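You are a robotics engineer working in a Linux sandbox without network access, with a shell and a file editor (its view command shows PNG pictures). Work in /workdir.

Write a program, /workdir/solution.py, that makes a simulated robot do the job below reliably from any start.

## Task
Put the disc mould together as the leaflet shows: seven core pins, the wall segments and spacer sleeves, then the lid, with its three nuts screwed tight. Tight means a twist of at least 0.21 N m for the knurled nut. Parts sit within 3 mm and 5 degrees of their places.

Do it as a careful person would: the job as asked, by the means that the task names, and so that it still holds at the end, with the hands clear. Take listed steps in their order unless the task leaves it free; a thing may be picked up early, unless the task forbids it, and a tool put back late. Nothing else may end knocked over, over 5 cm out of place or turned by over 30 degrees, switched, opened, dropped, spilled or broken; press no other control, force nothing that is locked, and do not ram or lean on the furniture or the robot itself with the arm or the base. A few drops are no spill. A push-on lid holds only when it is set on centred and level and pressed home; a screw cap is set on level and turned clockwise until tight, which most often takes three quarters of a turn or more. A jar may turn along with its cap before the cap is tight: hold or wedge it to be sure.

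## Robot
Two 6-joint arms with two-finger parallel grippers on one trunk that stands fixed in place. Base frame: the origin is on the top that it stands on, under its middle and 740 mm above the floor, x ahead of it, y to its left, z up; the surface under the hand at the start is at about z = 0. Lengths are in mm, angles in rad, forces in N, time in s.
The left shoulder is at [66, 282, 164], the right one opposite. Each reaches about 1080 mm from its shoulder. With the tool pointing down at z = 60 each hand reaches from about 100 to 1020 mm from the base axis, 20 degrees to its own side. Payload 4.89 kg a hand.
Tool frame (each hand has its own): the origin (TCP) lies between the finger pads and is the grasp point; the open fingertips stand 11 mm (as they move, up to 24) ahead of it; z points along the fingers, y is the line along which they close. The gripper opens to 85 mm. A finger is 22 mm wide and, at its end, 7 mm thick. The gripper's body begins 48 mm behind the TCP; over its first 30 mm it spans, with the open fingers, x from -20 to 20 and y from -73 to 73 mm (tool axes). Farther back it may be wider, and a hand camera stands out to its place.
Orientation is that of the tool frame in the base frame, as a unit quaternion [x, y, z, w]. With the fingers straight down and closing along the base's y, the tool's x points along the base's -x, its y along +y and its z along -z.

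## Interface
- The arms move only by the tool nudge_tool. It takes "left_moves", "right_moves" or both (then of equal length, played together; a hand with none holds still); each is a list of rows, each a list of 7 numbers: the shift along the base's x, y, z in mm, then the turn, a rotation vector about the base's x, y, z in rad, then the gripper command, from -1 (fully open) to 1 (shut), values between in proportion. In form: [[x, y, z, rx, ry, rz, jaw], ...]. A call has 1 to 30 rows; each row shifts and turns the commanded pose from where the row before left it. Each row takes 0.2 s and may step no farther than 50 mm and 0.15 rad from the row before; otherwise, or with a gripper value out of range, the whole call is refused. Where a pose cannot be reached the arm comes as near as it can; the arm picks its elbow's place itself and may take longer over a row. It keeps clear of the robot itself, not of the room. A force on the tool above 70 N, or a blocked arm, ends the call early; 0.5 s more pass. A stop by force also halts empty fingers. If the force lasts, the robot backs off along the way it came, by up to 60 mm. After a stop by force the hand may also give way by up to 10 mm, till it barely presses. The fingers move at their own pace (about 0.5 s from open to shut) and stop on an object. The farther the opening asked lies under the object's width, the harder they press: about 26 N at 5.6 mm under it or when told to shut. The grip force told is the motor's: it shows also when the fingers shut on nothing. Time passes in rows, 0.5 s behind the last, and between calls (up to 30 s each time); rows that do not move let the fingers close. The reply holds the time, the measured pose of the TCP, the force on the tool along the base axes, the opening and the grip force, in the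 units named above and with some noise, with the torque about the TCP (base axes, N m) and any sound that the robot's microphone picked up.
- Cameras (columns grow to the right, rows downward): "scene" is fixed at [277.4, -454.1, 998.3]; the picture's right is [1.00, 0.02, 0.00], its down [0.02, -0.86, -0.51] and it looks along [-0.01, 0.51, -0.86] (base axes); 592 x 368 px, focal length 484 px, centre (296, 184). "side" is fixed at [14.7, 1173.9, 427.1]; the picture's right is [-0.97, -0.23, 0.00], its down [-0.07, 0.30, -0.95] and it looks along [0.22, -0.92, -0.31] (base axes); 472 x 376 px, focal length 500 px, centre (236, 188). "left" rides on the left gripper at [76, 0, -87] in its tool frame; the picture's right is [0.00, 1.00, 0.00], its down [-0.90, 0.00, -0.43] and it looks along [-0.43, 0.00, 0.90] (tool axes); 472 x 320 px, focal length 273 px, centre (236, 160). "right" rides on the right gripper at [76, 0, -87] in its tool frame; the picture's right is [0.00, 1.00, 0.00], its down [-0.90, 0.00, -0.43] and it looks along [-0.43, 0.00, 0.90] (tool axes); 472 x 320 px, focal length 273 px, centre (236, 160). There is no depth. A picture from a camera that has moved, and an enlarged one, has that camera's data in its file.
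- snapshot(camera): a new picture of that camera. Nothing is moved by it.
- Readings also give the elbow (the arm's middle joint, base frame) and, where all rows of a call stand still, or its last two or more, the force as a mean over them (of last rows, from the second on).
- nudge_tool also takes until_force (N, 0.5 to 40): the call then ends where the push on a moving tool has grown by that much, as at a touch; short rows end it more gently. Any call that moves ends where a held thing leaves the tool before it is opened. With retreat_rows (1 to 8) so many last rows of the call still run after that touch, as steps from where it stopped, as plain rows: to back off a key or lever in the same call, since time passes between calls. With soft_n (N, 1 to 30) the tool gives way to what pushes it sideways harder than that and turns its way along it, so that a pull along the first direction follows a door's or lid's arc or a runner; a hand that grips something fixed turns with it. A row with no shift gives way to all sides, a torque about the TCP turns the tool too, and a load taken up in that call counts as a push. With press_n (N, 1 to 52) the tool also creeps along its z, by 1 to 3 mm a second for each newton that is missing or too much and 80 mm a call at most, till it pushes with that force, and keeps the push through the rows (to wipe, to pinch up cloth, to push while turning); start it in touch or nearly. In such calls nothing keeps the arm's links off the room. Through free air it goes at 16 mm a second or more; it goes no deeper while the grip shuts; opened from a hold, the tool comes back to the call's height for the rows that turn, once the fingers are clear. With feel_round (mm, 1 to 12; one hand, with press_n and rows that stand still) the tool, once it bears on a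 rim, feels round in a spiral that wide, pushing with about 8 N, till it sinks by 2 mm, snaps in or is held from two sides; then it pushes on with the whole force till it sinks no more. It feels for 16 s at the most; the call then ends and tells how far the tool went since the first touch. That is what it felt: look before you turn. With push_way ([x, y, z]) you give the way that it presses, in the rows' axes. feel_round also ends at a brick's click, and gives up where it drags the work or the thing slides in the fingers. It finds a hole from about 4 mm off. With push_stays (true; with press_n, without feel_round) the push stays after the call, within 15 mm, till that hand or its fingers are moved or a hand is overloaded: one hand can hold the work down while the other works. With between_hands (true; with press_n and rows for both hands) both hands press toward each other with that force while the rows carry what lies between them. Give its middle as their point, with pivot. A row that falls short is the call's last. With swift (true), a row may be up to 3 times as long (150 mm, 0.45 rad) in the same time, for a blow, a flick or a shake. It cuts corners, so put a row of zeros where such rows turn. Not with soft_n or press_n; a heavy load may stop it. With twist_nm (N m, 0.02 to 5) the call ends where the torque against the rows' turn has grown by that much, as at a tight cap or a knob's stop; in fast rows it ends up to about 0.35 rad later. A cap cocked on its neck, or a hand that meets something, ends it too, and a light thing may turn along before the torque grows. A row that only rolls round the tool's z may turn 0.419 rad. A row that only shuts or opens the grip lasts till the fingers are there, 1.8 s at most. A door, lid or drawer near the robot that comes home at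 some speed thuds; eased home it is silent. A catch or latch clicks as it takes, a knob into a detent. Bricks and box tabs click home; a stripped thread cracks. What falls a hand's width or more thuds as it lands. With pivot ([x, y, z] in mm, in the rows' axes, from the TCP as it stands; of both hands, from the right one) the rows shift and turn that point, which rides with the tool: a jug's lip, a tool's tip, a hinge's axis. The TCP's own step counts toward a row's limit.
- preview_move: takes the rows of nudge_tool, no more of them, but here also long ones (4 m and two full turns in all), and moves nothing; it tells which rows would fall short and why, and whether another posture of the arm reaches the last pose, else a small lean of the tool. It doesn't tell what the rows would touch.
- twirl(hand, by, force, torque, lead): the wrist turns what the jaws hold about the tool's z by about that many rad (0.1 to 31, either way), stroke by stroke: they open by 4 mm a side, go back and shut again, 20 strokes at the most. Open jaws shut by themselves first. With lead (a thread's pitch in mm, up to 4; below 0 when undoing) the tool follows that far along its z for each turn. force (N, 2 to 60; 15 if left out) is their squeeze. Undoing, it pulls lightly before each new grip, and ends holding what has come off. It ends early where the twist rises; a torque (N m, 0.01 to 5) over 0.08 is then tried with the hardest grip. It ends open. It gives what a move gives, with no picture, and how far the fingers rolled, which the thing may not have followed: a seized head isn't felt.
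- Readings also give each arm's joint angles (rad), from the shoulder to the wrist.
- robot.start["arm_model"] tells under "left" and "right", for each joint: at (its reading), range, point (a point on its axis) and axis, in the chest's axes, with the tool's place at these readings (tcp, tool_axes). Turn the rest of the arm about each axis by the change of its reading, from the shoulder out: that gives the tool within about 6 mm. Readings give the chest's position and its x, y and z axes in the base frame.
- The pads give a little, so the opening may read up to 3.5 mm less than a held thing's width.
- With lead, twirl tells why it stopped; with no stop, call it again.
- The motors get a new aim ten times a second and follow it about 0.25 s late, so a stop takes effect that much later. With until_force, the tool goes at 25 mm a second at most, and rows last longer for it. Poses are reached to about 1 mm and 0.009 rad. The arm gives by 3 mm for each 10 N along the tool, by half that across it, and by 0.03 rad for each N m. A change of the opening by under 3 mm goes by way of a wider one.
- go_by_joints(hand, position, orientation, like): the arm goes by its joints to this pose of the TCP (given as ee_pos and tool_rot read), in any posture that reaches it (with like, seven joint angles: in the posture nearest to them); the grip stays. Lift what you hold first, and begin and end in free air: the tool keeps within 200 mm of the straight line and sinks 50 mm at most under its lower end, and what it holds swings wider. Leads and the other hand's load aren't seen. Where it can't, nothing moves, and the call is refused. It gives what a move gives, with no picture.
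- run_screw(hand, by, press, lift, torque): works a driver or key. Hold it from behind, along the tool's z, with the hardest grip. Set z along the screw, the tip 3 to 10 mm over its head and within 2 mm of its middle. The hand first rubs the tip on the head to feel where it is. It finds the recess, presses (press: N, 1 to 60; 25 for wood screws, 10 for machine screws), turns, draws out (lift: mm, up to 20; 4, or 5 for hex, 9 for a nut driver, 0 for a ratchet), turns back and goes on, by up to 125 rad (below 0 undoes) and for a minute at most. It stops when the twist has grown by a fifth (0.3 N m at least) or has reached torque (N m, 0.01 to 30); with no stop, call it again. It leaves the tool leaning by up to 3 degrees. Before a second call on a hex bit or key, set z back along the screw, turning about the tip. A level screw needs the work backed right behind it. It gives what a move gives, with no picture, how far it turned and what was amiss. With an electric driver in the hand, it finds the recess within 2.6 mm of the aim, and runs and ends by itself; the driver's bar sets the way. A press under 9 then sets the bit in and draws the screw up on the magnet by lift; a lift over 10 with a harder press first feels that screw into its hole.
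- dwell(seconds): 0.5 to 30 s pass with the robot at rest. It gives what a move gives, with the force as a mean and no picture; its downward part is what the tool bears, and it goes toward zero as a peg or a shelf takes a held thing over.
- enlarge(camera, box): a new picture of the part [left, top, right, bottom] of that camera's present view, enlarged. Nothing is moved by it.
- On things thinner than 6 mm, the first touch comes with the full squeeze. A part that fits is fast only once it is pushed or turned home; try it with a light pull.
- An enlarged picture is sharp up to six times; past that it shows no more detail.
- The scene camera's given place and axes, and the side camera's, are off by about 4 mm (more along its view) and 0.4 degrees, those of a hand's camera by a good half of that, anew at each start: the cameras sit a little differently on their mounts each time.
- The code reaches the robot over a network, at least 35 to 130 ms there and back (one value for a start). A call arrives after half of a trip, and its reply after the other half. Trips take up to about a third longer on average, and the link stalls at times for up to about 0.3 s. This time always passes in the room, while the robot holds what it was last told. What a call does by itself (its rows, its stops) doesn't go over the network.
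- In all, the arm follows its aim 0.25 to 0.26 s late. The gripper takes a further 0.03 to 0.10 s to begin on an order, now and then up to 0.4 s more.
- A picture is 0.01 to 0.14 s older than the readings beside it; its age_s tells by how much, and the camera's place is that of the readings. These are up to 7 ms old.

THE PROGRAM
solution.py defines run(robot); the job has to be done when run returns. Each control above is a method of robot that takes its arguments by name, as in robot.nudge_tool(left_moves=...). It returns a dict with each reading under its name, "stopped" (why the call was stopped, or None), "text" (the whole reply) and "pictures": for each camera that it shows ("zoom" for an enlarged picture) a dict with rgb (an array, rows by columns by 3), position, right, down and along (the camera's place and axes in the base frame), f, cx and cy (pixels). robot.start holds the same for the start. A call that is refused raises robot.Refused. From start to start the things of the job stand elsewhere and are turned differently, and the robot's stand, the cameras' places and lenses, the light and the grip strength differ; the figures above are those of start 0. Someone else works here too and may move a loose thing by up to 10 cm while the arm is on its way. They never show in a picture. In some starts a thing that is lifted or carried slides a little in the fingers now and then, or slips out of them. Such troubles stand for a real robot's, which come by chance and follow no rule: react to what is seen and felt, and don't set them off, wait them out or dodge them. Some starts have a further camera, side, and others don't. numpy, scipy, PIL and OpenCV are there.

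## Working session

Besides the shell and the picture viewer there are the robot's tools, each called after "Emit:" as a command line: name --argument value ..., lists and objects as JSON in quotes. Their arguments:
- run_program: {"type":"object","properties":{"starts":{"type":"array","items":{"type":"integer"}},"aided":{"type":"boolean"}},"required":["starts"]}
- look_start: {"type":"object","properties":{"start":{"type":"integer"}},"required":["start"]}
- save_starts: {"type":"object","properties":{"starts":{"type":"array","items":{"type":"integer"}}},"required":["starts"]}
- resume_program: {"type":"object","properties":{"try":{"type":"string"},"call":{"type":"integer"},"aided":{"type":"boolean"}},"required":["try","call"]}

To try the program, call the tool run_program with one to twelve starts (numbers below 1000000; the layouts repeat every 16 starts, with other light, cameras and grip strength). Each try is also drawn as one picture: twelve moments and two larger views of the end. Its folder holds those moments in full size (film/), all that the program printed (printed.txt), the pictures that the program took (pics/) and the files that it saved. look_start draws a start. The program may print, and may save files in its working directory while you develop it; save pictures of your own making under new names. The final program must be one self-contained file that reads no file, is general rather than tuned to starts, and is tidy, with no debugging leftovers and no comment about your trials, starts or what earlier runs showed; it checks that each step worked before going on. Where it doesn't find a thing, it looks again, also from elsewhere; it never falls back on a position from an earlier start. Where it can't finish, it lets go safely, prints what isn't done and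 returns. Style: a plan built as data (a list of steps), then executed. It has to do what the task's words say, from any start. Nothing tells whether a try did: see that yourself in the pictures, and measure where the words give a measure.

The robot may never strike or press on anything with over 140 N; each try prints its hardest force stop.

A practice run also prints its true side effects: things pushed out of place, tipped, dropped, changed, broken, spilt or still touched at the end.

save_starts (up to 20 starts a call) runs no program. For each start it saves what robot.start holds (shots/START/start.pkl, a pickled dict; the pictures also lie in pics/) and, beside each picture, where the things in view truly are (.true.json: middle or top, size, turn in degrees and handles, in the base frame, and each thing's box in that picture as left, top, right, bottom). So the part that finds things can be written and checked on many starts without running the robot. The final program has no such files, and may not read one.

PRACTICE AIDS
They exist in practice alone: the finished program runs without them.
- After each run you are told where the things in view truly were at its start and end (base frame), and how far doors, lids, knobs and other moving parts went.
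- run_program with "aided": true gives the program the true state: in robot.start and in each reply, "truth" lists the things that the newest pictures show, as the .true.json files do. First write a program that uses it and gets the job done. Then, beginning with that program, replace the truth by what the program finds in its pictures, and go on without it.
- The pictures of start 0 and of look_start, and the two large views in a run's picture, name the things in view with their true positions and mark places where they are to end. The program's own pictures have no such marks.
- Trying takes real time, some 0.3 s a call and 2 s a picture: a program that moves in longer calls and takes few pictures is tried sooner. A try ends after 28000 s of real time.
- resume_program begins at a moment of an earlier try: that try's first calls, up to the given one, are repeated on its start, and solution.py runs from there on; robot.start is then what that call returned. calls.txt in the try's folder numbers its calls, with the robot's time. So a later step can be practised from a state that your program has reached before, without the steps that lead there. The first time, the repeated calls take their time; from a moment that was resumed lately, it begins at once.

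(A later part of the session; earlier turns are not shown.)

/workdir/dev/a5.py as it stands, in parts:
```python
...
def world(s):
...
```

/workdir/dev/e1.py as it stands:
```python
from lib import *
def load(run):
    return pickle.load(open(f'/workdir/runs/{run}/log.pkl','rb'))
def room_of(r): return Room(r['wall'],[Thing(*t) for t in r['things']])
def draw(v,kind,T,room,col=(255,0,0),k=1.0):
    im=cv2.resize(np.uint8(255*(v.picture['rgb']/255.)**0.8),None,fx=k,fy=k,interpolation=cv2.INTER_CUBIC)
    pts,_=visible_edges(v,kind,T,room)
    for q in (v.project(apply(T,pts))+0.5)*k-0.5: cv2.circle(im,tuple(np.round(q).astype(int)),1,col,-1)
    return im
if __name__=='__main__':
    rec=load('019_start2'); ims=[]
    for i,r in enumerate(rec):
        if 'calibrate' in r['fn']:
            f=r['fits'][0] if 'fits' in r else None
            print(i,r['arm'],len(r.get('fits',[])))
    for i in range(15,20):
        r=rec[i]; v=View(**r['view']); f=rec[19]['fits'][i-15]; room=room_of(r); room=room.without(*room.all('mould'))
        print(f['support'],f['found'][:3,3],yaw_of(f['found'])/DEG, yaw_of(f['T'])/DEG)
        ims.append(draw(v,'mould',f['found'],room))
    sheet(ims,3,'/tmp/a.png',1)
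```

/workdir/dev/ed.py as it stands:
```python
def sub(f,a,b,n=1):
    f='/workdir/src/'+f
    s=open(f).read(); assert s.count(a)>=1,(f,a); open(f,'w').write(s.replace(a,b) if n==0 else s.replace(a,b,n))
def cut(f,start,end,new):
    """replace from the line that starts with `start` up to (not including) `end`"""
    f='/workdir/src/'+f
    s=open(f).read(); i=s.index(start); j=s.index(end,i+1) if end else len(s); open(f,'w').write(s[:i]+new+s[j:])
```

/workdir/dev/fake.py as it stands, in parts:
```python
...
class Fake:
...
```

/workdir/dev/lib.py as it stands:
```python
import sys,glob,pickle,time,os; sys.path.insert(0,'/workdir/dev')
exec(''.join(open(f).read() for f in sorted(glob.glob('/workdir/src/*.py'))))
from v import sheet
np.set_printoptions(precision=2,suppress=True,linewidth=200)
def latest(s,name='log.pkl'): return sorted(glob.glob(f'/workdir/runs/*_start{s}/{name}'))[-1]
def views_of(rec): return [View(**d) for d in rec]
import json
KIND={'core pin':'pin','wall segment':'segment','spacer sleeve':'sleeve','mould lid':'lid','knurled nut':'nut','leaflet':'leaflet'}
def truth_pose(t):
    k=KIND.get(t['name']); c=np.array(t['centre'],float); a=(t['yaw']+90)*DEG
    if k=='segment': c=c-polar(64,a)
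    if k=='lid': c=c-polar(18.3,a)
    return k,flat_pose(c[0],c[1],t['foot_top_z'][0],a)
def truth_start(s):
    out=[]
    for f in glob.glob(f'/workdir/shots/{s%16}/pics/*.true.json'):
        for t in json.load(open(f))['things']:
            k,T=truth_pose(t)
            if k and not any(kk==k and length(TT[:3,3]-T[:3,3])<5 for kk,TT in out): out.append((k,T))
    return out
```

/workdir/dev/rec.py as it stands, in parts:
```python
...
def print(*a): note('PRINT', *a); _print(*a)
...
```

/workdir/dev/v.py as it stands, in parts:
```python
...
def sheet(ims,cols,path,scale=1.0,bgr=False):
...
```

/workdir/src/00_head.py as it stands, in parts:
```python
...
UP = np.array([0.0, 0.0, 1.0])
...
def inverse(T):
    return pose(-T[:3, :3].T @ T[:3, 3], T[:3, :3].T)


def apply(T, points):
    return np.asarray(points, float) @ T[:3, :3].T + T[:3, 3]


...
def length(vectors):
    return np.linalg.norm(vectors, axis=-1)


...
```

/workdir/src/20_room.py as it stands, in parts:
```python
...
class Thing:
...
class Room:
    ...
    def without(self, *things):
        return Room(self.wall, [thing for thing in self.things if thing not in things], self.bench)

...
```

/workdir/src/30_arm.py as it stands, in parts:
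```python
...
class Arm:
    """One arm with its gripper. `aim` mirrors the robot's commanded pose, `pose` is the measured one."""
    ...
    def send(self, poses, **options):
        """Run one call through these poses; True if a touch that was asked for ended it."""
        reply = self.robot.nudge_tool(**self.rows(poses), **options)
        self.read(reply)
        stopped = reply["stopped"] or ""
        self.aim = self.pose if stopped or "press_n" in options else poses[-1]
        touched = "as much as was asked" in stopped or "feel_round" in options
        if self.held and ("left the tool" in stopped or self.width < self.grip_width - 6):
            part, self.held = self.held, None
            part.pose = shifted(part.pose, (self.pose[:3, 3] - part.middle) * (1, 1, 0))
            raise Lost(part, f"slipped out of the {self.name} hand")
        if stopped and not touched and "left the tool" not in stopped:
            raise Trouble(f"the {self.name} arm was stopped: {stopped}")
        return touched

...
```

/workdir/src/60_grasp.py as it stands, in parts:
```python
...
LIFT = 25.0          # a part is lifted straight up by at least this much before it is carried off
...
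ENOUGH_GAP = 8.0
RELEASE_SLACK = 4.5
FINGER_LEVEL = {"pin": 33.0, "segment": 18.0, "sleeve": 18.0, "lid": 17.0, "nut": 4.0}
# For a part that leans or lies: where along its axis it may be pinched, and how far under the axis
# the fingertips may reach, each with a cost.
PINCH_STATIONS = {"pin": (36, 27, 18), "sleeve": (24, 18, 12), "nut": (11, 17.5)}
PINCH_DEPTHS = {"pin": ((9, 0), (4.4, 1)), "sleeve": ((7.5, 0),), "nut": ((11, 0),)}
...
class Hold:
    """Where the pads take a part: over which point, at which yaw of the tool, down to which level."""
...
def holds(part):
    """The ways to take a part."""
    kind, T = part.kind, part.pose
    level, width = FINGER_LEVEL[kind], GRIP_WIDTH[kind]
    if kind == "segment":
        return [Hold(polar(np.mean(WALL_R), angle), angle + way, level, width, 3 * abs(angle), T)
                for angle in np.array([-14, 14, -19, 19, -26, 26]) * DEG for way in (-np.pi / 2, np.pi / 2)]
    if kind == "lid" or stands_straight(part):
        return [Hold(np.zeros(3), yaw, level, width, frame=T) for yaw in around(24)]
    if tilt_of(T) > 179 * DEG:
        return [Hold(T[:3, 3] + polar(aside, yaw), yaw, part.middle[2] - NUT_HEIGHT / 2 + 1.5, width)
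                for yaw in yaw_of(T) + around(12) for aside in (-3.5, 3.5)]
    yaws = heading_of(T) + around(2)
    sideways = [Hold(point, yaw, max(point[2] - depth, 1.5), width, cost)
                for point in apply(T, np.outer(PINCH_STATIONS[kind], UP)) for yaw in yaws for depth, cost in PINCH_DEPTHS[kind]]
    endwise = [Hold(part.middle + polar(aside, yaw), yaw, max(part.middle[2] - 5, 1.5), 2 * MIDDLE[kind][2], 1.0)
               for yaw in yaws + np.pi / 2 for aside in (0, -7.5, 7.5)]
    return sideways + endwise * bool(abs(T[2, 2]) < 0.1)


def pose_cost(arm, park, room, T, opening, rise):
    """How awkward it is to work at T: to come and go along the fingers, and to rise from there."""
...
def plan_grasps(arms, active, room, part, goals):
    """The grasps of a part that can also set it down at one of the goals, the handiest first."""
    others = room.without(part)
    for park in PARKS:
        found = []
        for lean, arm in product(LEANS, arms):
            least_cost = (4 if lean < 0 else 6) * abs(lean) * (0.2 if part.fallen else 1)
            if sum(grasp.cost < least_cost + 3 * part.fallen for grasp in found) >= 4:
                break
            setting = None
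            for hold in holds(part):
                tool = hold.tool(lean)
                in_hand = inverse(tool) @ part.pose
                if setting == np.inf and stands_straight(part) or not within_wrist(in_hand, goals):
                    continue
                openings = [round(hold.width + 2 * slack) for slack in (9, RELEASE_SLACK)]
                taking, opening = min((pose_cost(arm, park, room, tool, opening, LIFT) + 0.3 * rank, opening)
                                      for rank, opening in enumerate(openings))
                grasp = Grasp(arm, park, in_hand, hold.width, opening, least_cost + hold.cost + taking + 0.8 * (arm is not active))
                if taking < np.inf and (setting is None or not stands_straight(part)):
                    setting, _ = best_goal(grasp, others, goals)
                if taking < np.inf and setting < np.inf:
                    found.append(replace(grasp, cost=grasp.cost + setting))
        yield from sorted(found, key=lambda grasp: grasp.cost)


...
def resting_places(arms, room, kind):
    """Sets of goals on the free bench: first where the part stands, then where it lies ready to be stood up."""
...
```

```bash
cd /workdir/dev; cat > s1.py <<'EOF'
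from e1 import *
# s1.py run:idx ...   -> sheet of recorded pictures
ims=[]; C={}
for a in sys.argv[1:]:
    run,i=a.split(':'); run=run if '_' in run else '020_start'+run
    if run not in C: C[run]=load(run)
    im=C[run][int(i)]['view']['picture']['rgb'].copy(); im=np.uint8(255*(im/255.)**.8); cv2.putText(im,a,(4,14),0,.5,(255,255,0)); ims.append(im)
sheet(ims,3,'/tmp/a.png',1)
EOF
python s1.py 32:50 32:51 32:52 39:52 39:59 42:71 46:88 46:89 47:57
```

```text
(no output)
```

View /tmp/a.png

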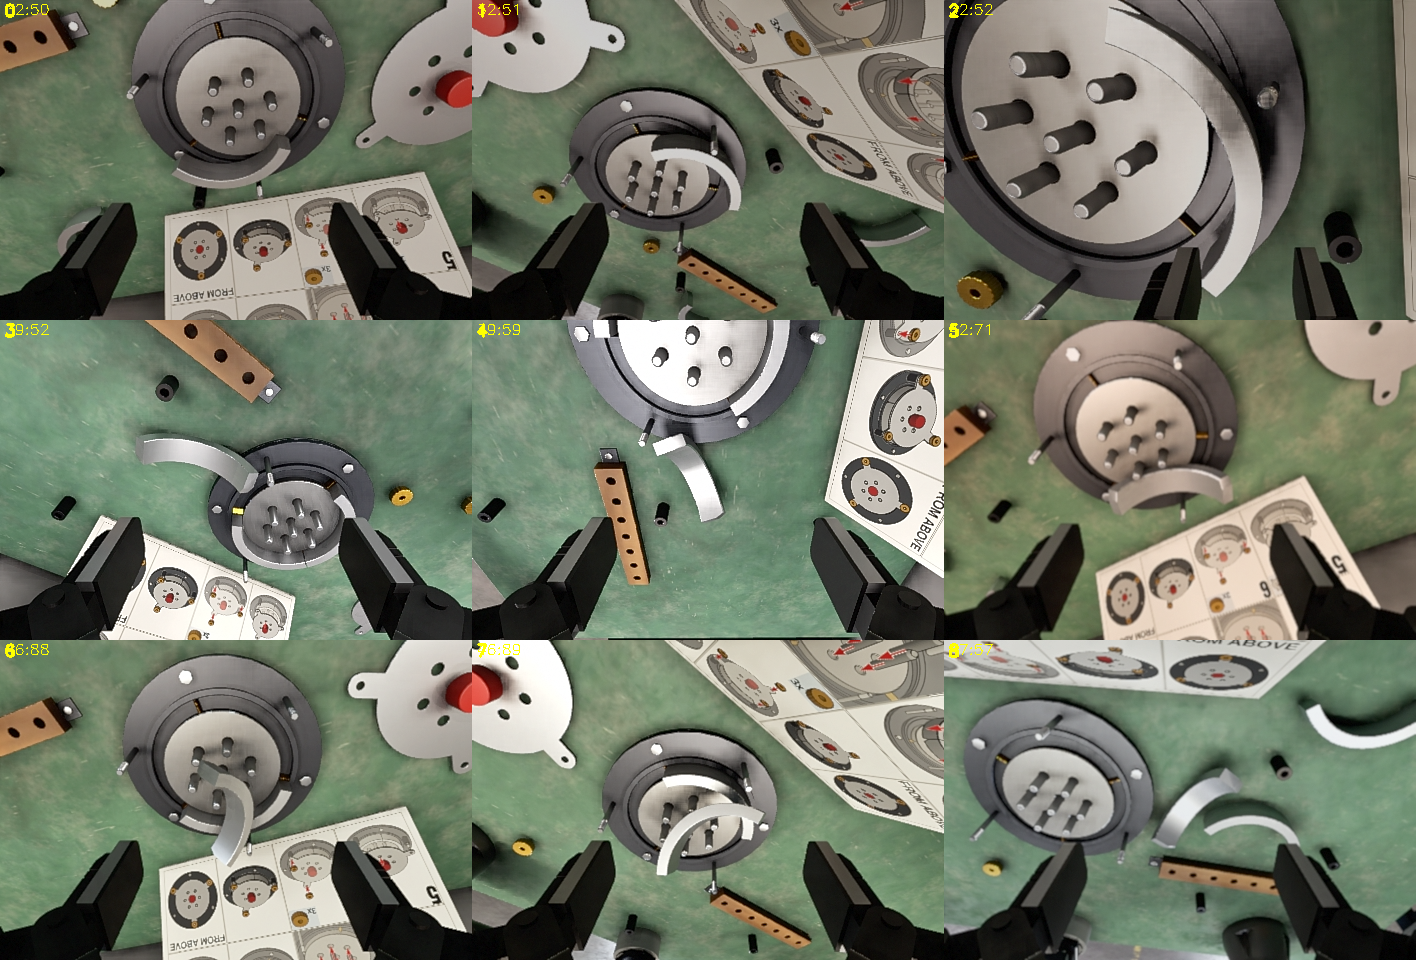

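```bash
cd /workdir/runs; awk '/DROP segment/{f=1} f' 020_start32/log.txt | head -40 | cut -c1-190; for f in 015_*/log.txt 020_*/log.txt; do grep -B4 'slipped out' $f | grep -E 'grip|picked|slipped' | tr '\n' '|' | sed 's/PRINT//g; s/slipped out of the//g; s/  */ /g' | cut -c1-600 | sed "s|^|${f%%/*} |"; echo; done | grep -v '^$'
```

```text
 574.6  275 DROP segment [ 77.66 -22.81 158.1 ] to go 27.54
 575.6  276 HEARD thud
 577.1  278 PRINT fit segment 1: a segment was dropped on purpose
 590.4  287 HUNT #51 segment 3 at [457.8 176.6  25. ] support 0.84 [472.01 173.03  39.45] tilt 6.01 truth [455.0, 173.0, 41.0] t6
 620.4  290 fit #52 fit_resting segment [388.13 171.72  28.76] change [ 0.36 -0.   -0.   -0.   -0.   -0.21] support 0.82 truth [455.0, 173.0, 41.0] t6
 624.5  293 creep left free at [474.96 150.71  80.97] pose-aim [-0.56 -0.3  -1.31] F [ 0.3 -0.1 -0.6]
 625.9  294 creep left free at [472.07 151.51  62.77] pose-aim [-0.97 -0.27 -0.88] F [-0.7  0.6  0.1]
 627.3  295 grip 0 15.7 20.3
 629.1  297 PRINT fit segment 1: a segment slipped out of the left hand
 630.0  299 STOP nudge_tool stopped in row 1 (left hand): the held thing left the tool; the commanded pose is now the measured one
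 649.6  309 HUNT #55 segment 3 at [473.1 151.7  25. ] support 0.84 [469.01 156.57  38.49] tilt 6.2 truth [453.0, 161.0, 41.0] t5
 687.1  313 fit #56 fit_resting segment [387.28 174.75  29.05] change [ 0.63 -0.28 -0.   -0.   -0.   -0.17] support 0.94 truth [453.0, 161.0, 41.0] t5
 691.1  316 creep left free at [466.21 135.66  80.88] pose-aim [-0.1   1.51 -0.36] F [ 0.2  0.4 -0.2]
 692.6  317 creep left free at [464.92 134.92  62.18] pose-aim [-0.32  0.58 -0.05] F [ 0.1  0.5 -0.8]
 693.6  318 grip 0 15.5 19.4
 695.4  320 PRINT fit segment 1: a segment slipped out of the left hand
 696.3  322 STOP nudge_tool stopped in row 1 (left hand): the held thing left the tool; the commanded pose is now the measured one
 710.2  331 HUNT #59 segment 3 at [464.9 135.7  25. ] support 0.77 [450.51 139.13  42.14] tilt 7.28 truth [434.0, 142.0, 41.0] t8
 741.5  334 fit #60 fit_resting segment [370.79 148.07  16.5 ] change [ 0.73 -0.15  0.   -0.   -0.    0.11] support 0.84 truth [434.0, 142.0, 41.0] t8
 745.5  337 creep left free at [447.21 156.62  89.49] pose-aim [0.39 0.21 0.62] F [ 0.4  0.4 -0.1]
 747.2  338 creep left free at [448.12 158.39  66.98] pose-aim [0.39 1.23 0.2 ] F [ 0.4 -0.2 -0.6]
 748.2  339 grip 0 15.7 20.4
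 750.0  341 PRINT fit segment 1: a segment slipped out of the left hand
 769.3  351 HUNT #63 segment 3 at [448.3 158.3  25. ] support 0.74 [453.25 142.8   42.19] tilt 6.54 truth [436.0, 145.0, 41.0] t7
 802.3  354 fit #64 fit_resting segment [372.99 148.49  17.13] change [ 0.69 -0.05  0.    0.   -0.    0.3 ] support 0.78 truth [436.0, 145.0, 41.0] t7
 806.4  357 creep left free at [448.31 158.43  85.87] pose-aim [-0.4   0.43 -0.07] F [ 0.3 -0.4 -0.3]
 807.8  358 creep left free at [450.49 161.74  67.67] pose-aim [-0.19  1.02  0.32] F [ 0.5 -0.2  0.2]
 808.8  359 grip 0 15.6 19.6
 810.9  361 STOP nudge_tool stopped in row 5 (left hand): the held thing left the tool; the commanded pose is now the measured one
 810.9  361 PRINT fit segment 1: a segment slipped out of the left hand
 810.9  361 == take the hands clear
 820.3  364 PRINT Not done: fit segment 1, fit segment 2, fit segment 3, fit sleeve 1, fit sleeve 2, fit sleeve 3, fit lid 1, put nut 1 on, tighten nut 1, put nut 2 on, tighten nut 2, put nu
015_start35  398.1 209 grip 0 12.0| 400.2 211 fit pin 7: a pin left hand|
015_start41  325.5 152 grip 0 11.8| 327.2 154 fit pin 4: a pin right hand| 634.9 328 grip 0 18.5| 636.5 330 picked sleeve right lean 0.29 cost 0.03 w 20.0| 640.0 332 fit sleeve 1: a sleeve right hand| 762.5 393 grip 0 19.6| 764.2 395 picked sleeve right lean 0.21 cost 0.01 w 20.0| 767.1 397 fit sleeve 1: a sleeve right hand| 867.9 448 grip 0 18.3| 869.5 450 picked sleeve right lean 15.05 cost 2.04 w 20.0| 878.0 453 fit sleeve 2: a sleeve right hand|
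015_start42  555.8 294 grip 0 15.6| 557.5 296 fit segment 3: a segment right hand|
015_start43  363.2 170 grip 0 11.9| 365.0 172 picked pin left lean -14.97 cost 1.33 w 12.0| 373.4 175 fit pin 5: a pin left hand|
015_start46  520.0 287 grip 0 18.3| 521.7 289 picked sleeve right lean 15.34 cost 1.92 w 20.0| 525.9 291 fit sleeve 1: a sleeve right hand|
015_start47  468.0 249 grip 0 15.7| 469.7 251 picked segment left lean 0.01 cost 1.33 w 15.0| 474.2 253 fit segment 2: a segment left hand| 570.0 313 grip 0 18.2| 571.7 315 fit sleeve 1: a sleeve left hand| 672.4 350 grip 0 18.3| 674.1 352 picked sleeve right lean 30.29 cost 1.78 w 20.0| 678.7 354 fit sleeve 1: a sleeve right hand| 776.2 399 grip 0 18.6| 777.9 401 fit sleeve 1: a sleeve right hand|
020_start32  627.3 295 grip 0 15.7 20.3| 629.1 297 fit segment 1: a segment left hand| 693.6 318 grip 0 15.5 19.4| 695.4 320 fit segment 1: a segment left hand| 748.2 339 grip 0 15.7 20.4| 750.0 341 fit segment 1: a segment left hand| 808.8 359 grip 0 15.6 19.6| 810.9 361 fit segment 1: a segment left hand|
020_start35  713.1 339 grip 0 15.5 33.7| 714.8 341 picked segment right lean 0.4 cost 1.39 w 15.0| 721.6 343 fit segment 3: a segment right hand|1056.9 487 grip 0 19.8 33.7|1058.5 489 picked sleeve left lean -0.07 cost 0.13 w 20.0|1061.8 491 fit sleeve 3: a sleeve left hand|
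020_start41  420.5 193 grip 0 11.8 39.7| 422.1 195 picked pin right lean 0.02 cost 0.08 w 12.0| 428.8 197 fit pin 6: a pin right hand| 513.1 234 grip 0 12.2 39.8| 514.7 236 fit pin 7: a pin right hand| 940.7 417 grip 0 18.7 39.6| 942.3 419 picked sleeve right lean -0.33 cost 0.03 w 20.0| 945.9 421 fit sleeve 1: a sleeve right hand| 999.1 440 grip 0 18.5 40.0|1000.8 442 picked sleeve right lean -15.02 cost 2.73 w 20.0|1010.9 446 fit sleeve 1: a sleeve right hand|1174.2 525 grip 0 19.7 39.8|1175.8 527 fit sleeve 3: a sleeve right hand|
020_start42  414.1 184 grip 0 12.2 41.5| 415.9 186 picked pin right lean -0.06 cost 0.8 w 12.0| 420.6 188 fit pin 4: a pin right hand| 565.6 230 grip 0 12.1 41.8| 567.4 232 fit pin 4: a pin left hand|1490.5 573 grip 0 15.7 42.1|1492.2 575 fit segment 1: a segment right hand|
020_start43  876.2 355 grip 0 37.4 38.1| 877.9 357 picked lid left lean 0.02 cost 0.02 w 37.3| 881.6 360 fit pin 7: a lid left hand|
020_start46  454.9 205 grip 0 12.1 31.2| 456.6 207 fit pin 4: a pin left hand| 509.5 226 grip 0 12.1 31.9| 511.1 228 picked pin left lean 0.15 cost 0.02 w 12.0| 514.8 230 fit pin 4: a pin left hand| 787.5 331 grip 0 12.0 31.3| 789.1 333 fit pin 5: a pin left hand| 846.8 352 grip 0 11.6 31.7| 848.8 354 fit pin 5: a pin left hand|
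```

```bash
cd /workdir/runs; ls 020_start32 020_start32/film; sed -n '293,300p' 020_start32/calls.txt | cut -c1-500; cd ../dev; python s1.py 32:52 32:53 32:56 32:57 32:60 32:61
```

```text
020_start32:
calls.txt
film
film.png
log.pkl
log.txt
pics
printed.txt
solution.py

020_start32/film:
00_0s.png
01_33s.png
02_60s.png
03_97s.png
04_123s.png
05_172s.png
06_233s.png
07_325s.png
08_404s.png
09_502s.png
10_623s.png
11_820s.png
293 624.5 s nudge_tool
294 625.9 s nudge_tool
295 627.3 s nudge_tool
296 627.4 s preview_move
297 629.1 s nudge_tool
298 629.2 s preview_move
299 630.0 s nudge_tool
300 631.0 s preview_move
```

View /tmp/a.png

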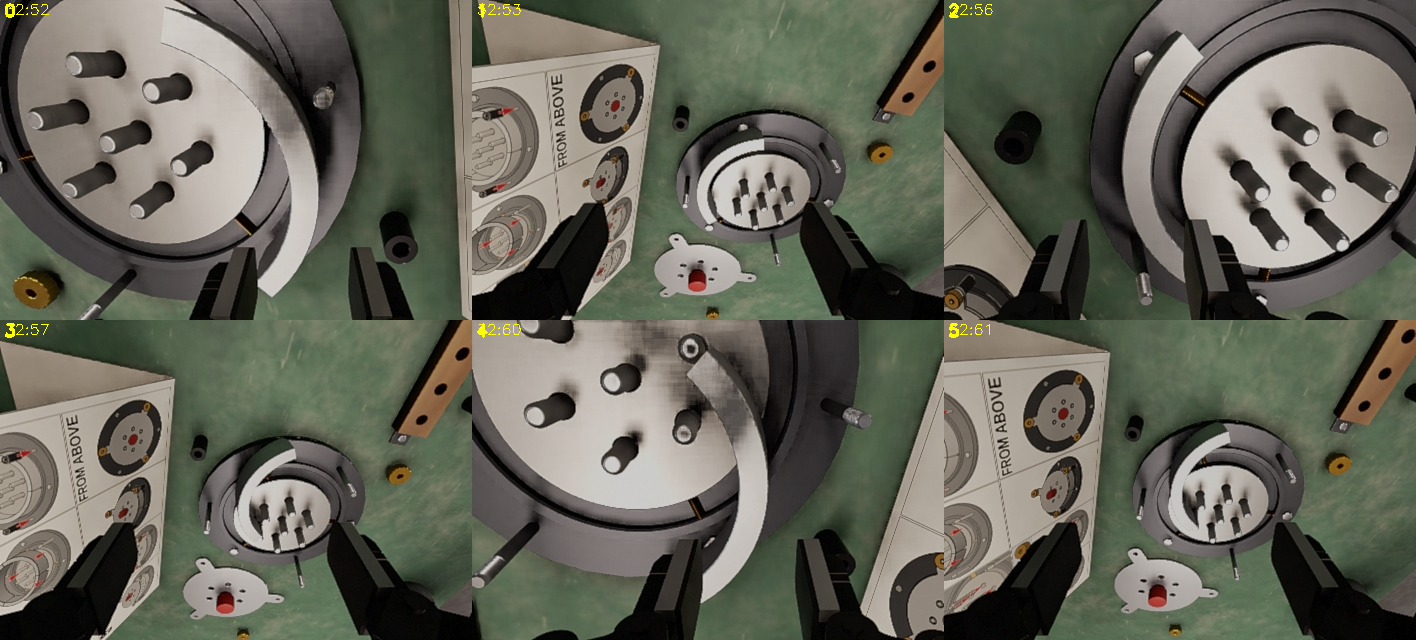

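```bash
cd /workdir/runs; for f in 015_*/log.txt 020_*/log.txt; do echo -n "${f%%/*} F$(grep -m1 'grip 0' $f | awk '{print $6}') "; grep 'measure_in_hand segment' $f | sed 's/.*change \[//; s/\].*//' | awk '{printf "z%.1f t%.1f | ", $3,$5}'; echo -n " slides:"; grep 'measure_in_hand' $f | grep -v segment | sed 's/.*change \[//; s/\].*//' | awk '$3>1.8||$3<-1.8{printf " %.1f", $3}'; echo; done; grep -h 'grip 0' 015_*/log.txt 020_*/log.txt | awk '$5>16.5&&$5<22{printf "%.0f\n",$5*2}' | sort -n | uniq -c | tr '\n' ' '
```

```text
015_start32 F z0.8 t1.7 | z-0.4 t-0.2 | z1.7 t-3.9 |  slides:
015_start33 F z0.8 t0.9 | z-0.1 t0.7 | z0.5 t-0.6 |  slides: 2.5
015_start34 F z0.1 t-0.0 | z-1.2 t0.9 | z0.5 t-0.6 |  slides:
015_start35 F z1.3 t0.3 | z0.9 t-1.4 | z1.2 t-2.3 |  slides:
015_start37 F z0.8 t0.7 | z-0.1 t-0.1 | z-1.1 t3.5 |  slides:
015_start39 F z0.1 t0.2 | z-0.6 t0.9 | z0.8 t-2.0 |  slides:
015_start41 F z0.8 t0.0 | z-0.4 t0.4 | z0.7 t-0.3 |  slides:
015_start42 F z0.1 t0.0 | z-0.4 t0.5 | z2.3 t-3.9 |  slides:
015_start43 F z-0.1 t-0.1 | z-1.2 t1.6 | z0.6 t-0.2 |  slides: 2.9
015_start44 F z0.2 t0.3 | z-0.4 t0.6 | z-0.2 t0.3 |  slides:
015_start46 F z0.3 t0.0 | z0.6 t0.1 | z-0.1 t0.5 |  slides:
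015_start47 F z1.3 t0.6 | z0.0 t0.4 | z1.5 t5.7 |  slides:
020_start32 F20.1  slides:
020_start33 F25.5 z0.8 t-1.0 | z-0.1 t0.7 | z0.7 t-0.1 |  slides:
020_start34 F23.6  slides:
020_start35 F33.4 z-0.1 t0.2 | z0.6 t-0.3 | z0.2 t-2.2 |  slides: 4.0
020_start37 F42.9 z-1.5 t1.8 | z-0.0 t-0.5 |  slides:
020_start39 F26.2 z0.2 t0.2 | z0.2 t0.9 |  slides:
020_start41 F39.9 z-3.2 t0.7 | z-0.2 t0.1 | z1.7 t2.1 |  slides:
020_start42 F42.5 z-1.6 t0.9 | z0.2 t-2.4 | z-1.5 t-6.4 | z2.8 t0.8 | z-0.7 t0.8 | z0.3 t0.6 | z6.4 t1.5 | z0.7 t0.6 | z0.2 t-0.7 |  slides:
020_start43 F38.2  slides: 7.1
020_start44 F20.5 z-0.6 t0.9 | z-0.1 t0.4 |  slides:
020_start46 F31.7 z-0.2 t-0.1 | z1.0 t0.4 | z-0.8 t-7.4 | z-1.4 t-6.1 | z3.0 t4.7 | z-2.1 t-3.1 | z0.5 t-2.0 | z6.0 t4.9 | z-2.1 t-4.6 | z1.7 t0.1 | z6.5 t0.3 | z-0.7 t-5.1 | z0.5 t0.7 |  slides:
020_start47 F26.4 z-0.1 t1.2 | z-0.6 t0.9 |  slides:
      7 36      32 37       6 38      16 39      15 40       1 41 
```

```bash
cd /workdir/runs; for s in 33 34 37 43; do echo "=== $s"; grep -E 'DROP|HUNT|PRINT|picked|no pick|let go' 020_start$s/log.txt | tac | awk '{a[NR]=$0} /DROP/{for(i=NR;i>0&&i>NR-9;i--)print a[i]; exit}' | cut -c1-170; done; grep -h HUNT 020_*/log.txt | grep -v segment | awk '{for(i=1;i<=NF;i++) if($i=="support") printf "%s %s; ", substr($5,1,3),$(i+1)}'
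```

```text
=== 33
1884.2  738 DROP sleeve [-54.86 -98.96 129.5 ] to go 2.1
1886.5  741 PRINT fit sleeve 3: a sleeve was dropped on purpose
1901.8  750 HUNT #157 sleeve 3 at [ 275.5 -148.6   25. ] support 0.63 [ 311.04 -161.68   23.91] tilt 90.0 truth [311.0, -162.0, 23.0] t90
1901.8  750 no pick sleeve [ 311.04 -161.68   23.91]
1901.8  750 no pick sleeve [ 311.04 -161.68   23.91]
1901.8  750 no pick sleeve [ 311.04 -161.68   23.91]
1901.8  750 no pick sleeve [ 311.04 -161.68   23.91]
1948.1  761 picked nut right lean 0.12 cost 1.26 w 30.2
1964.7  767 let go nut [ 483.02 -377.78    8.  ] tilt 0.0 lean -0.34
=== 34
 452.5  212 DROP pin [ 34.27 -25.39 144.5 ] to go 6.53
 455.0  215 PRINT fit pin 7: a pin was dropped on purpose
 471.3  224 HUNT #44 pin 3 at [413.8  75.   25. ] support 0.45 [403.11  97.33  29.33] tilt 90.0 truth [403.0, 99.0, 32.0] t90
 471.3  224 no pick pin [403.11  97.33  29.33]
 471.3  224 no pick pin [403.11  97.33  29.33]
 471.3  224 no pick pin [403.11  97.33  29.33]
 471.3  224 no pick pin [403.11  97.33  29.33]
 514.3  234 picked sleeve right lean 0.31 cost 0.03 w 20.0
 528.0  240 let go sleeve [ 559.65 -380.28   18.  ] tilt 0.0 lean 0.08
=== 37
 790.0  382 DROP sleeve [-46.86  22.02 158.6 ] to go 82.9
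 792.4  385 PRINT fit sleeve 2: a sleeve was dropped on purpose
 809.4  394 HUNT #70 sleeve 3 at [333.1  22.4  25. ] support 0.55 [316.26   3.9   34.96] tilt 90.0 truth [316.0, 4.0, 35.0] t90
 809.4  394 no pick sleeve [316.26   3.9   34.96]
 809.4  394 no pick sleeve [316.26   3.9   34.96]
 809.4  394 no pick sleeve [316.26   3.9   34.96]
 809.4  394 no pick sleeve [316.26   3.9   34.96]
 863.9  407 picked sleeve right lean 0.31 cost 0.93 w 20.0
 879.7  416 let go sleeve [324.29  98.32  31.95] tilt 0.0 lean 0.34
=== 43
 640.2  283 DROP pin [ 37.88 -23.91 143.7 ] to go 6.95
 642.7  286 PRINT fit pin 7: a pin was dropped on purpose
 659.9  295 HUNT #49 pin 3 at [ 418.4 -123.7   25. ] support 0.53 [405.92 -94.97  32.62] tilt 90.0 truth [405.0, -95.0, 32.0] t90
 659.9  295 no pick pin [405.92 -94.97  32.62]
 659.9  295 no pick pin [405.92 -94.97  32.62]
 659.9  295 no pick pin [405.92 -94.97  32.62]
 659.9  295 no pick pin [405.92 -94.97  32.62]
 718.1  309 picked nut left lean -0.08 cost 1.99 w 30.2
 732.8  315 let go nut [540.02 361.22   8.  ] tilt 0.0 lean 0.37
pin 0.66; pin 0.7; sle 0.29; sle 0.29; sle 0.34; sle 0.33; sle 0.28; sle 0.22; sle 0.32; sle 0.29; sle 0.31; sle 0.32; sle 0.33; sle 0.31; sle 0.3; sle 0.33; sle 0.27; sle 0.8; sle 0.3; sle 0.21; sle 0.75; sle 0.63; pin 0.55; pin 0.45; pin 0.69; sle 0.41; sle 0.75; sle 0.27; sle 0.78; lid 0.64; nut 0.79; pin 0.68; pin 0.57; sle 0.55; pin 0.59; pin 0.65; pin 0.64; pin 0.65; pin 0.53; sle 0.73; sle 0.77; sle 0.9; sle 0.65; lid 0.78; nut 0.76; pin 0.68; pin 0.24; pin 0.61; pin 0.38; pin 0.51; pin 0.5; pin 0.53; lid 0.77; pin 0.58; pin 0.63; sle 0.81; lid 0.66; nut 0.76; pin 0.61; pin 0.6; pin 0.37; pin 0.32; pin 0.57; pin 0.65; pin 0.69; pin 0.59; pin 0.57; 
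```

```bash
cd /workdir/runs; grep -E 'DROP|HUNT|LEADS|PRINT|picked|no pick|let go' 020_start33/log.txt | awk '/DROP sleeve/{f=1} f' | head -42 | cut -c1-150; cd ../dev; python s1.py 33:156 34:43 37:69 43:48 33:85 33:86
```

```text
 740.9  363 DROP sleeve [101.34 -17.16 128.4 ] to go 20.57
 743.3  366 PRINT fit sleeve 1: a sleeve was dropped on purpose
 760.2  375 HUNT #65 sleeve 3 at [431.7 -66.8  25. ] support 0.29 [435.94 -34.98  57.57] tilt 90.0 truth [513.0, -114.0, 9.0] t90
 808.4  385 LEADS #68 sleeve 3 near [431.7 -66.8  18. ] [[363.0, 96.0, 48.0], [423.0, 78.0, 3.0], [642.0, -273.0, 66.0]]
 834.6  395 HUNT #71 sleeve 3 at [363.  96.  25.] support 0.29 [380.81 149.22  36.47] tilt 90.0 truth [513.0, -114.0, 9.0] t90
 878.8  405 HUNT #74 sleeve 3 at [423.  78.  25.] support 0.34 [393.02  30.06  48.26] tilt 90.0 truth [513.0, -114.0, 9.0] t90
1010.1  466 LEADS #91 sleeve 16 near [431.7 -66.8  18. ] [[345.0, 87.0, 27.0], [303.0, 159.0, 15.0], [468.0, 240.0, -12.0]]
1038.9  475 HUNT #94 sleeve 3 at [345.  87.  25.] support 0.33 [365.81  44.65  48.24] tilt 90.0 truth [513.0, -114.0, 9.0] t90
1076.2  485 HUNT #97 sleeve 3 at [303. 159.  25.] support 0.28 [310.2   99.72  16.48] tilt 65.91 truth [513.0, -114.0, 9.0] t90
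1120.1  495 HUNT #100 sleeve 3 at [468. 240.  25.] support 0.22 [456.71 265.97  15.53] tilt 90.0 truth [513.0, -114.0, 9.0] t90
1164.7  505 HUNT #103 sleeve 3 at [420.36 -49.48  25.  ] support 0.32 [430.06 -65.73  63.34] tilt 90.0 truth [513.0, -114.0, 9.0] t90
1207.4  515 HUNT #106 sleeve 3 at [ 375.49 -127.5    25.  ] support 0.29 [346.54 -76.44  59.94] tilt 90.0 truth [513.0, -114.0, 9.0] t90
1247.8  525 HUNT #109 sleeve 3 at [330.36 -49.64  25.  ] support 0.31 [352.32   0.63  59.89] tilt 90.0 truth [513.0, -114.0, 9.0] t90
1287.1  535 HUNT #112 sleeve 3 at [375.22  28.38  25.  ] support 0.32 [401.76  22.91  49.84] tilt 72.63 truth [513.0, -114.0, 9.0] t90
1330.8  545 HUNT #115 sleeve 3 at [ 285.49 -127.66   25.  ] support 0.33 [ 261.53 -135.59   58.83] tilt 90.0 truth [265.0, -277.0, 18.0] t0
1375.6  555 HUNT #118 sleeve 3 at [285.22  28.23  25.  ] support 0.31 [258.65  31.46  30.09] tilt 90.0 truth [513.0, -114.0, 9.0] t90
1423.2  565 HUNT #121 sleeve 3 at [240.36 -49.79  25.  ] support 0.3 [221.09 -66.    22.72] tilt 69.58 truth [265.0, -277.0, 18.0] t0
1464.4  575 HUNT #124 sleeve 3 at [ 207. -253.   25.] support 0.33 [ 206.64 -204.93   20.27] tilt 90.0 truth [265.0, -277.0, 18.0] t0
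1508.6  585 HUNT #127 sleeve 3 at [ 207. -348.   25.] support 0.27 [ 201.5  -322.29   36.1 ] tilt 72.88 truth [265.0, -277.0, 18.0] t0
1542.8  598 picked sleeve left lean 0.33 cost 0.07 w 20.0
1557.3  607 let go sleeve [443.88 -49.41  31.24] tilt 0.0 lean 1.15
1584.6  621 PRINT fit sleeve 2: a sleeve was not between the fingers
1601.4  632 HUNT #135 sleeve 3 at [ 290.01 -522.92   25.  ] support 0.8 [ 252.39 -488.99   18.  ] tilt 0.0 truth [252.0, -489.0, 18.0] t0
1636.4  642 picked sleeve right lean -15.16 cost 1.21 w 20.0
1653.7  651 let go sleeve [273.34  48.9   31.54] tilt 0.0 lean -14.99
1668.2  661 HUNT #141 sleeve 3 at [ 274.03 -147.6    25.  ] support 0.3 [ 290.39 -150.12   58.81] tilt 90.0 truth [273.0, 48.0, 32.0] t0
1709.1  671 LEADS #144 sleeve 3 near [ 274.03 -147.6    14.  ] [[111.0, -78.0, -3.0], [504.0, -108.0, 12.0], [-87.0, 138.0, 3.0]]
1736.7  682 HUNT #147 sleeve 3 at [111. -78.  25.] support 0.21 [ 74.5  -71.47  13.13] tilt 90.0 truth [273.0, 48.0, 32.0] t0
1770.1  692 HUNT #150 sleeve 3 at [ 504. -108.   25.] support 0.75 [ 513.04 -114.07   10.  ] tilt 90.0 truth [513.0, -114.0, 9.0] t90
1770.1  692 no pick sleeve [ 513.04 -114.07   10.  ]
1770.1  692 no pick sleeve [ 513.04 -114.07   10.  ]
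1819.4  703 picked sleeve right lean -29.83 cost 3.4 w 36.0
1837.6  710 let go sleeve [ 482.41 -381.32   10.  ] tilt 90.0 lean -0.23
1851.8  720 picked sleeve right lean 30.24 cost 1.81 w 20.0
1865.3  726 let go sleeve [ 481.12 -379.14   18.  ] tilt 0.0 lean -59.93
1879.9  736 picked sleeve right lean 0.32 cost 0.06 w 20.0
1884.2  738 DROP sleeve [-54.86 -98.96 129.5 ] to go 2.1
1886.5  741 PRINT fit sleeve 3: a sleeve was dropped on purpose
1901.8  750 HUNT #157 sleeve 3 at [ 275.5 -148.6   25. ] support 0.63 [ 311.04 -161.68   23.91] tilt 90.0 truth [311.0, -162.0, 23.0] t90
1901.8  750 no pick sleeve [ 311.04 -161.68   23.91]
1901.8  750 no pick sleeve [ 311.04 -161.68   23.91]
1901.8  750 no pick sleeve [ 311.04 -161.68   23.91]
```

View /tmp/a.png

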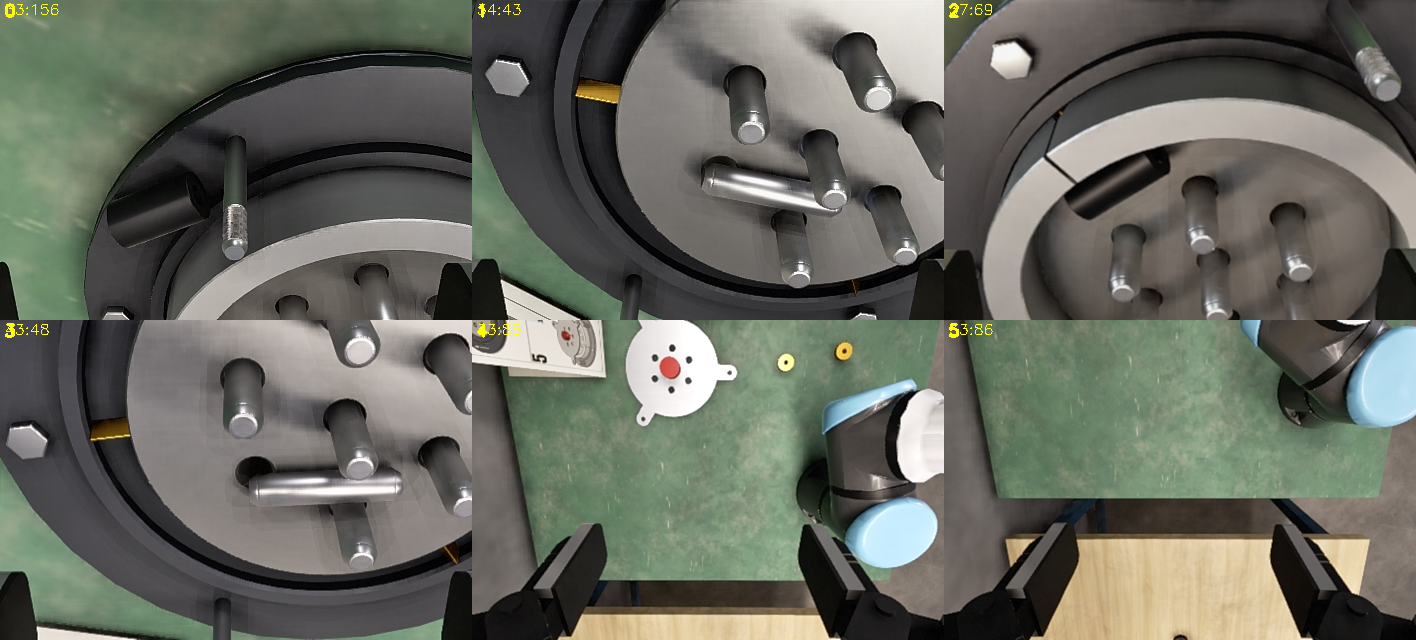

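```bash
cd /workdir/dev; python - <<'EOF'
from ed import *
sub('60_grasp.py','PINCH_STATIONS = {"pin": (36, 27, 18), "sleeve": (24, 18, 12), "nut": (11, 17.5)}','PINCH_STATIONS = {"pin": (36, 27, 18, 48, 6), "sleeve": (24, 18, 12, 35, 1), "nut": (11, 17.5)}')
sub('60_grasp.py','RELEASE_SLACK = 4.5\n','RELEASE_SLACK = 4.5\nSLACKS = ((9, 0), (RELEASE_SLACK, 0.3), (2, 3))  # between an open finger and the part, each with a cost\n')
sub('60_grasp.py','''                openings = [round(hold.width + 2 * slack) for slack in (9, RELEASE_SLACK)]
                taking, opening = min((pose_cost(arm, park, room, tool, opening, LIFT) + 0.3 * rank, opening)
                                      for rank, opening in enumerate(openings))
''','''                openings = [(round(hold.width + 2 * slack), cost) for slack, cost in SLACKS]
                taking, opening = min((pose_cost(arm, park, room, tool, opening, LIFT) + cost, opening)
                                      for opening, cost in openings)
''')
sub('60_grasp.py','''    sideways = [Hold(point, yaw, max(point[2] - depth, 1.5), width, cost)
''','''    sideways = [Hold(point, yaw, max(point[2] - depth, 1.5), width, cost + (length(point - part.middle) > 10))
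''')
EOF
cat > g3.py <<'EOF'
import os; os.chdir('/workdir')
from a5 import *
from e1 import load,room_of
for a in sys.argv[1:]:
    s,i=map(int,a.split(':')); r=load(f'020_start{s}')[i]; room=room_of(r); room.bench=world(s%16).bench
    part=Thing(r['free']['kind'],r['free']['found']); room.things.append(part); kind=part.kind
    f=Fake(s%16); L,R=Arm(f,'left',room),Arm(f,'right',room); L.other,R.other=R,L; t0=time.time()
    for k,goals in enumerate(resting_places((L,R),room.without(part),kind)):
        g=next(plan_grasps((L,R),R,room,part,goals),None)
        if g: break
    print(a,kind,k,g and (g.arm.name,g.width,g.opening,round(g.cost,1),apply(inverse(g.in_hand),UP*12).round()),round(time.time()-t0),'s')
EOF
export OMP_NUM_THREADS=1; python g3.py 33:157 34:44 & python g3.py 37:70 43:49; wait
```

```text
37:70 sleeve 2 ('right', np.float64(36.0), 40, np.float64(7.0), array([-8., -7., 18.])) 34 s
43:49 pin 0 ('right', 12.0, 30, np.float64(4.3), array([-12.,   0.,   5.])) 6 s
33:157 sleeve 0 ('right', 20.0, 38, np.float64(3.3), array([-9., -0.,  0.])) 5 s
34:44 pin 3 None 119 s
```

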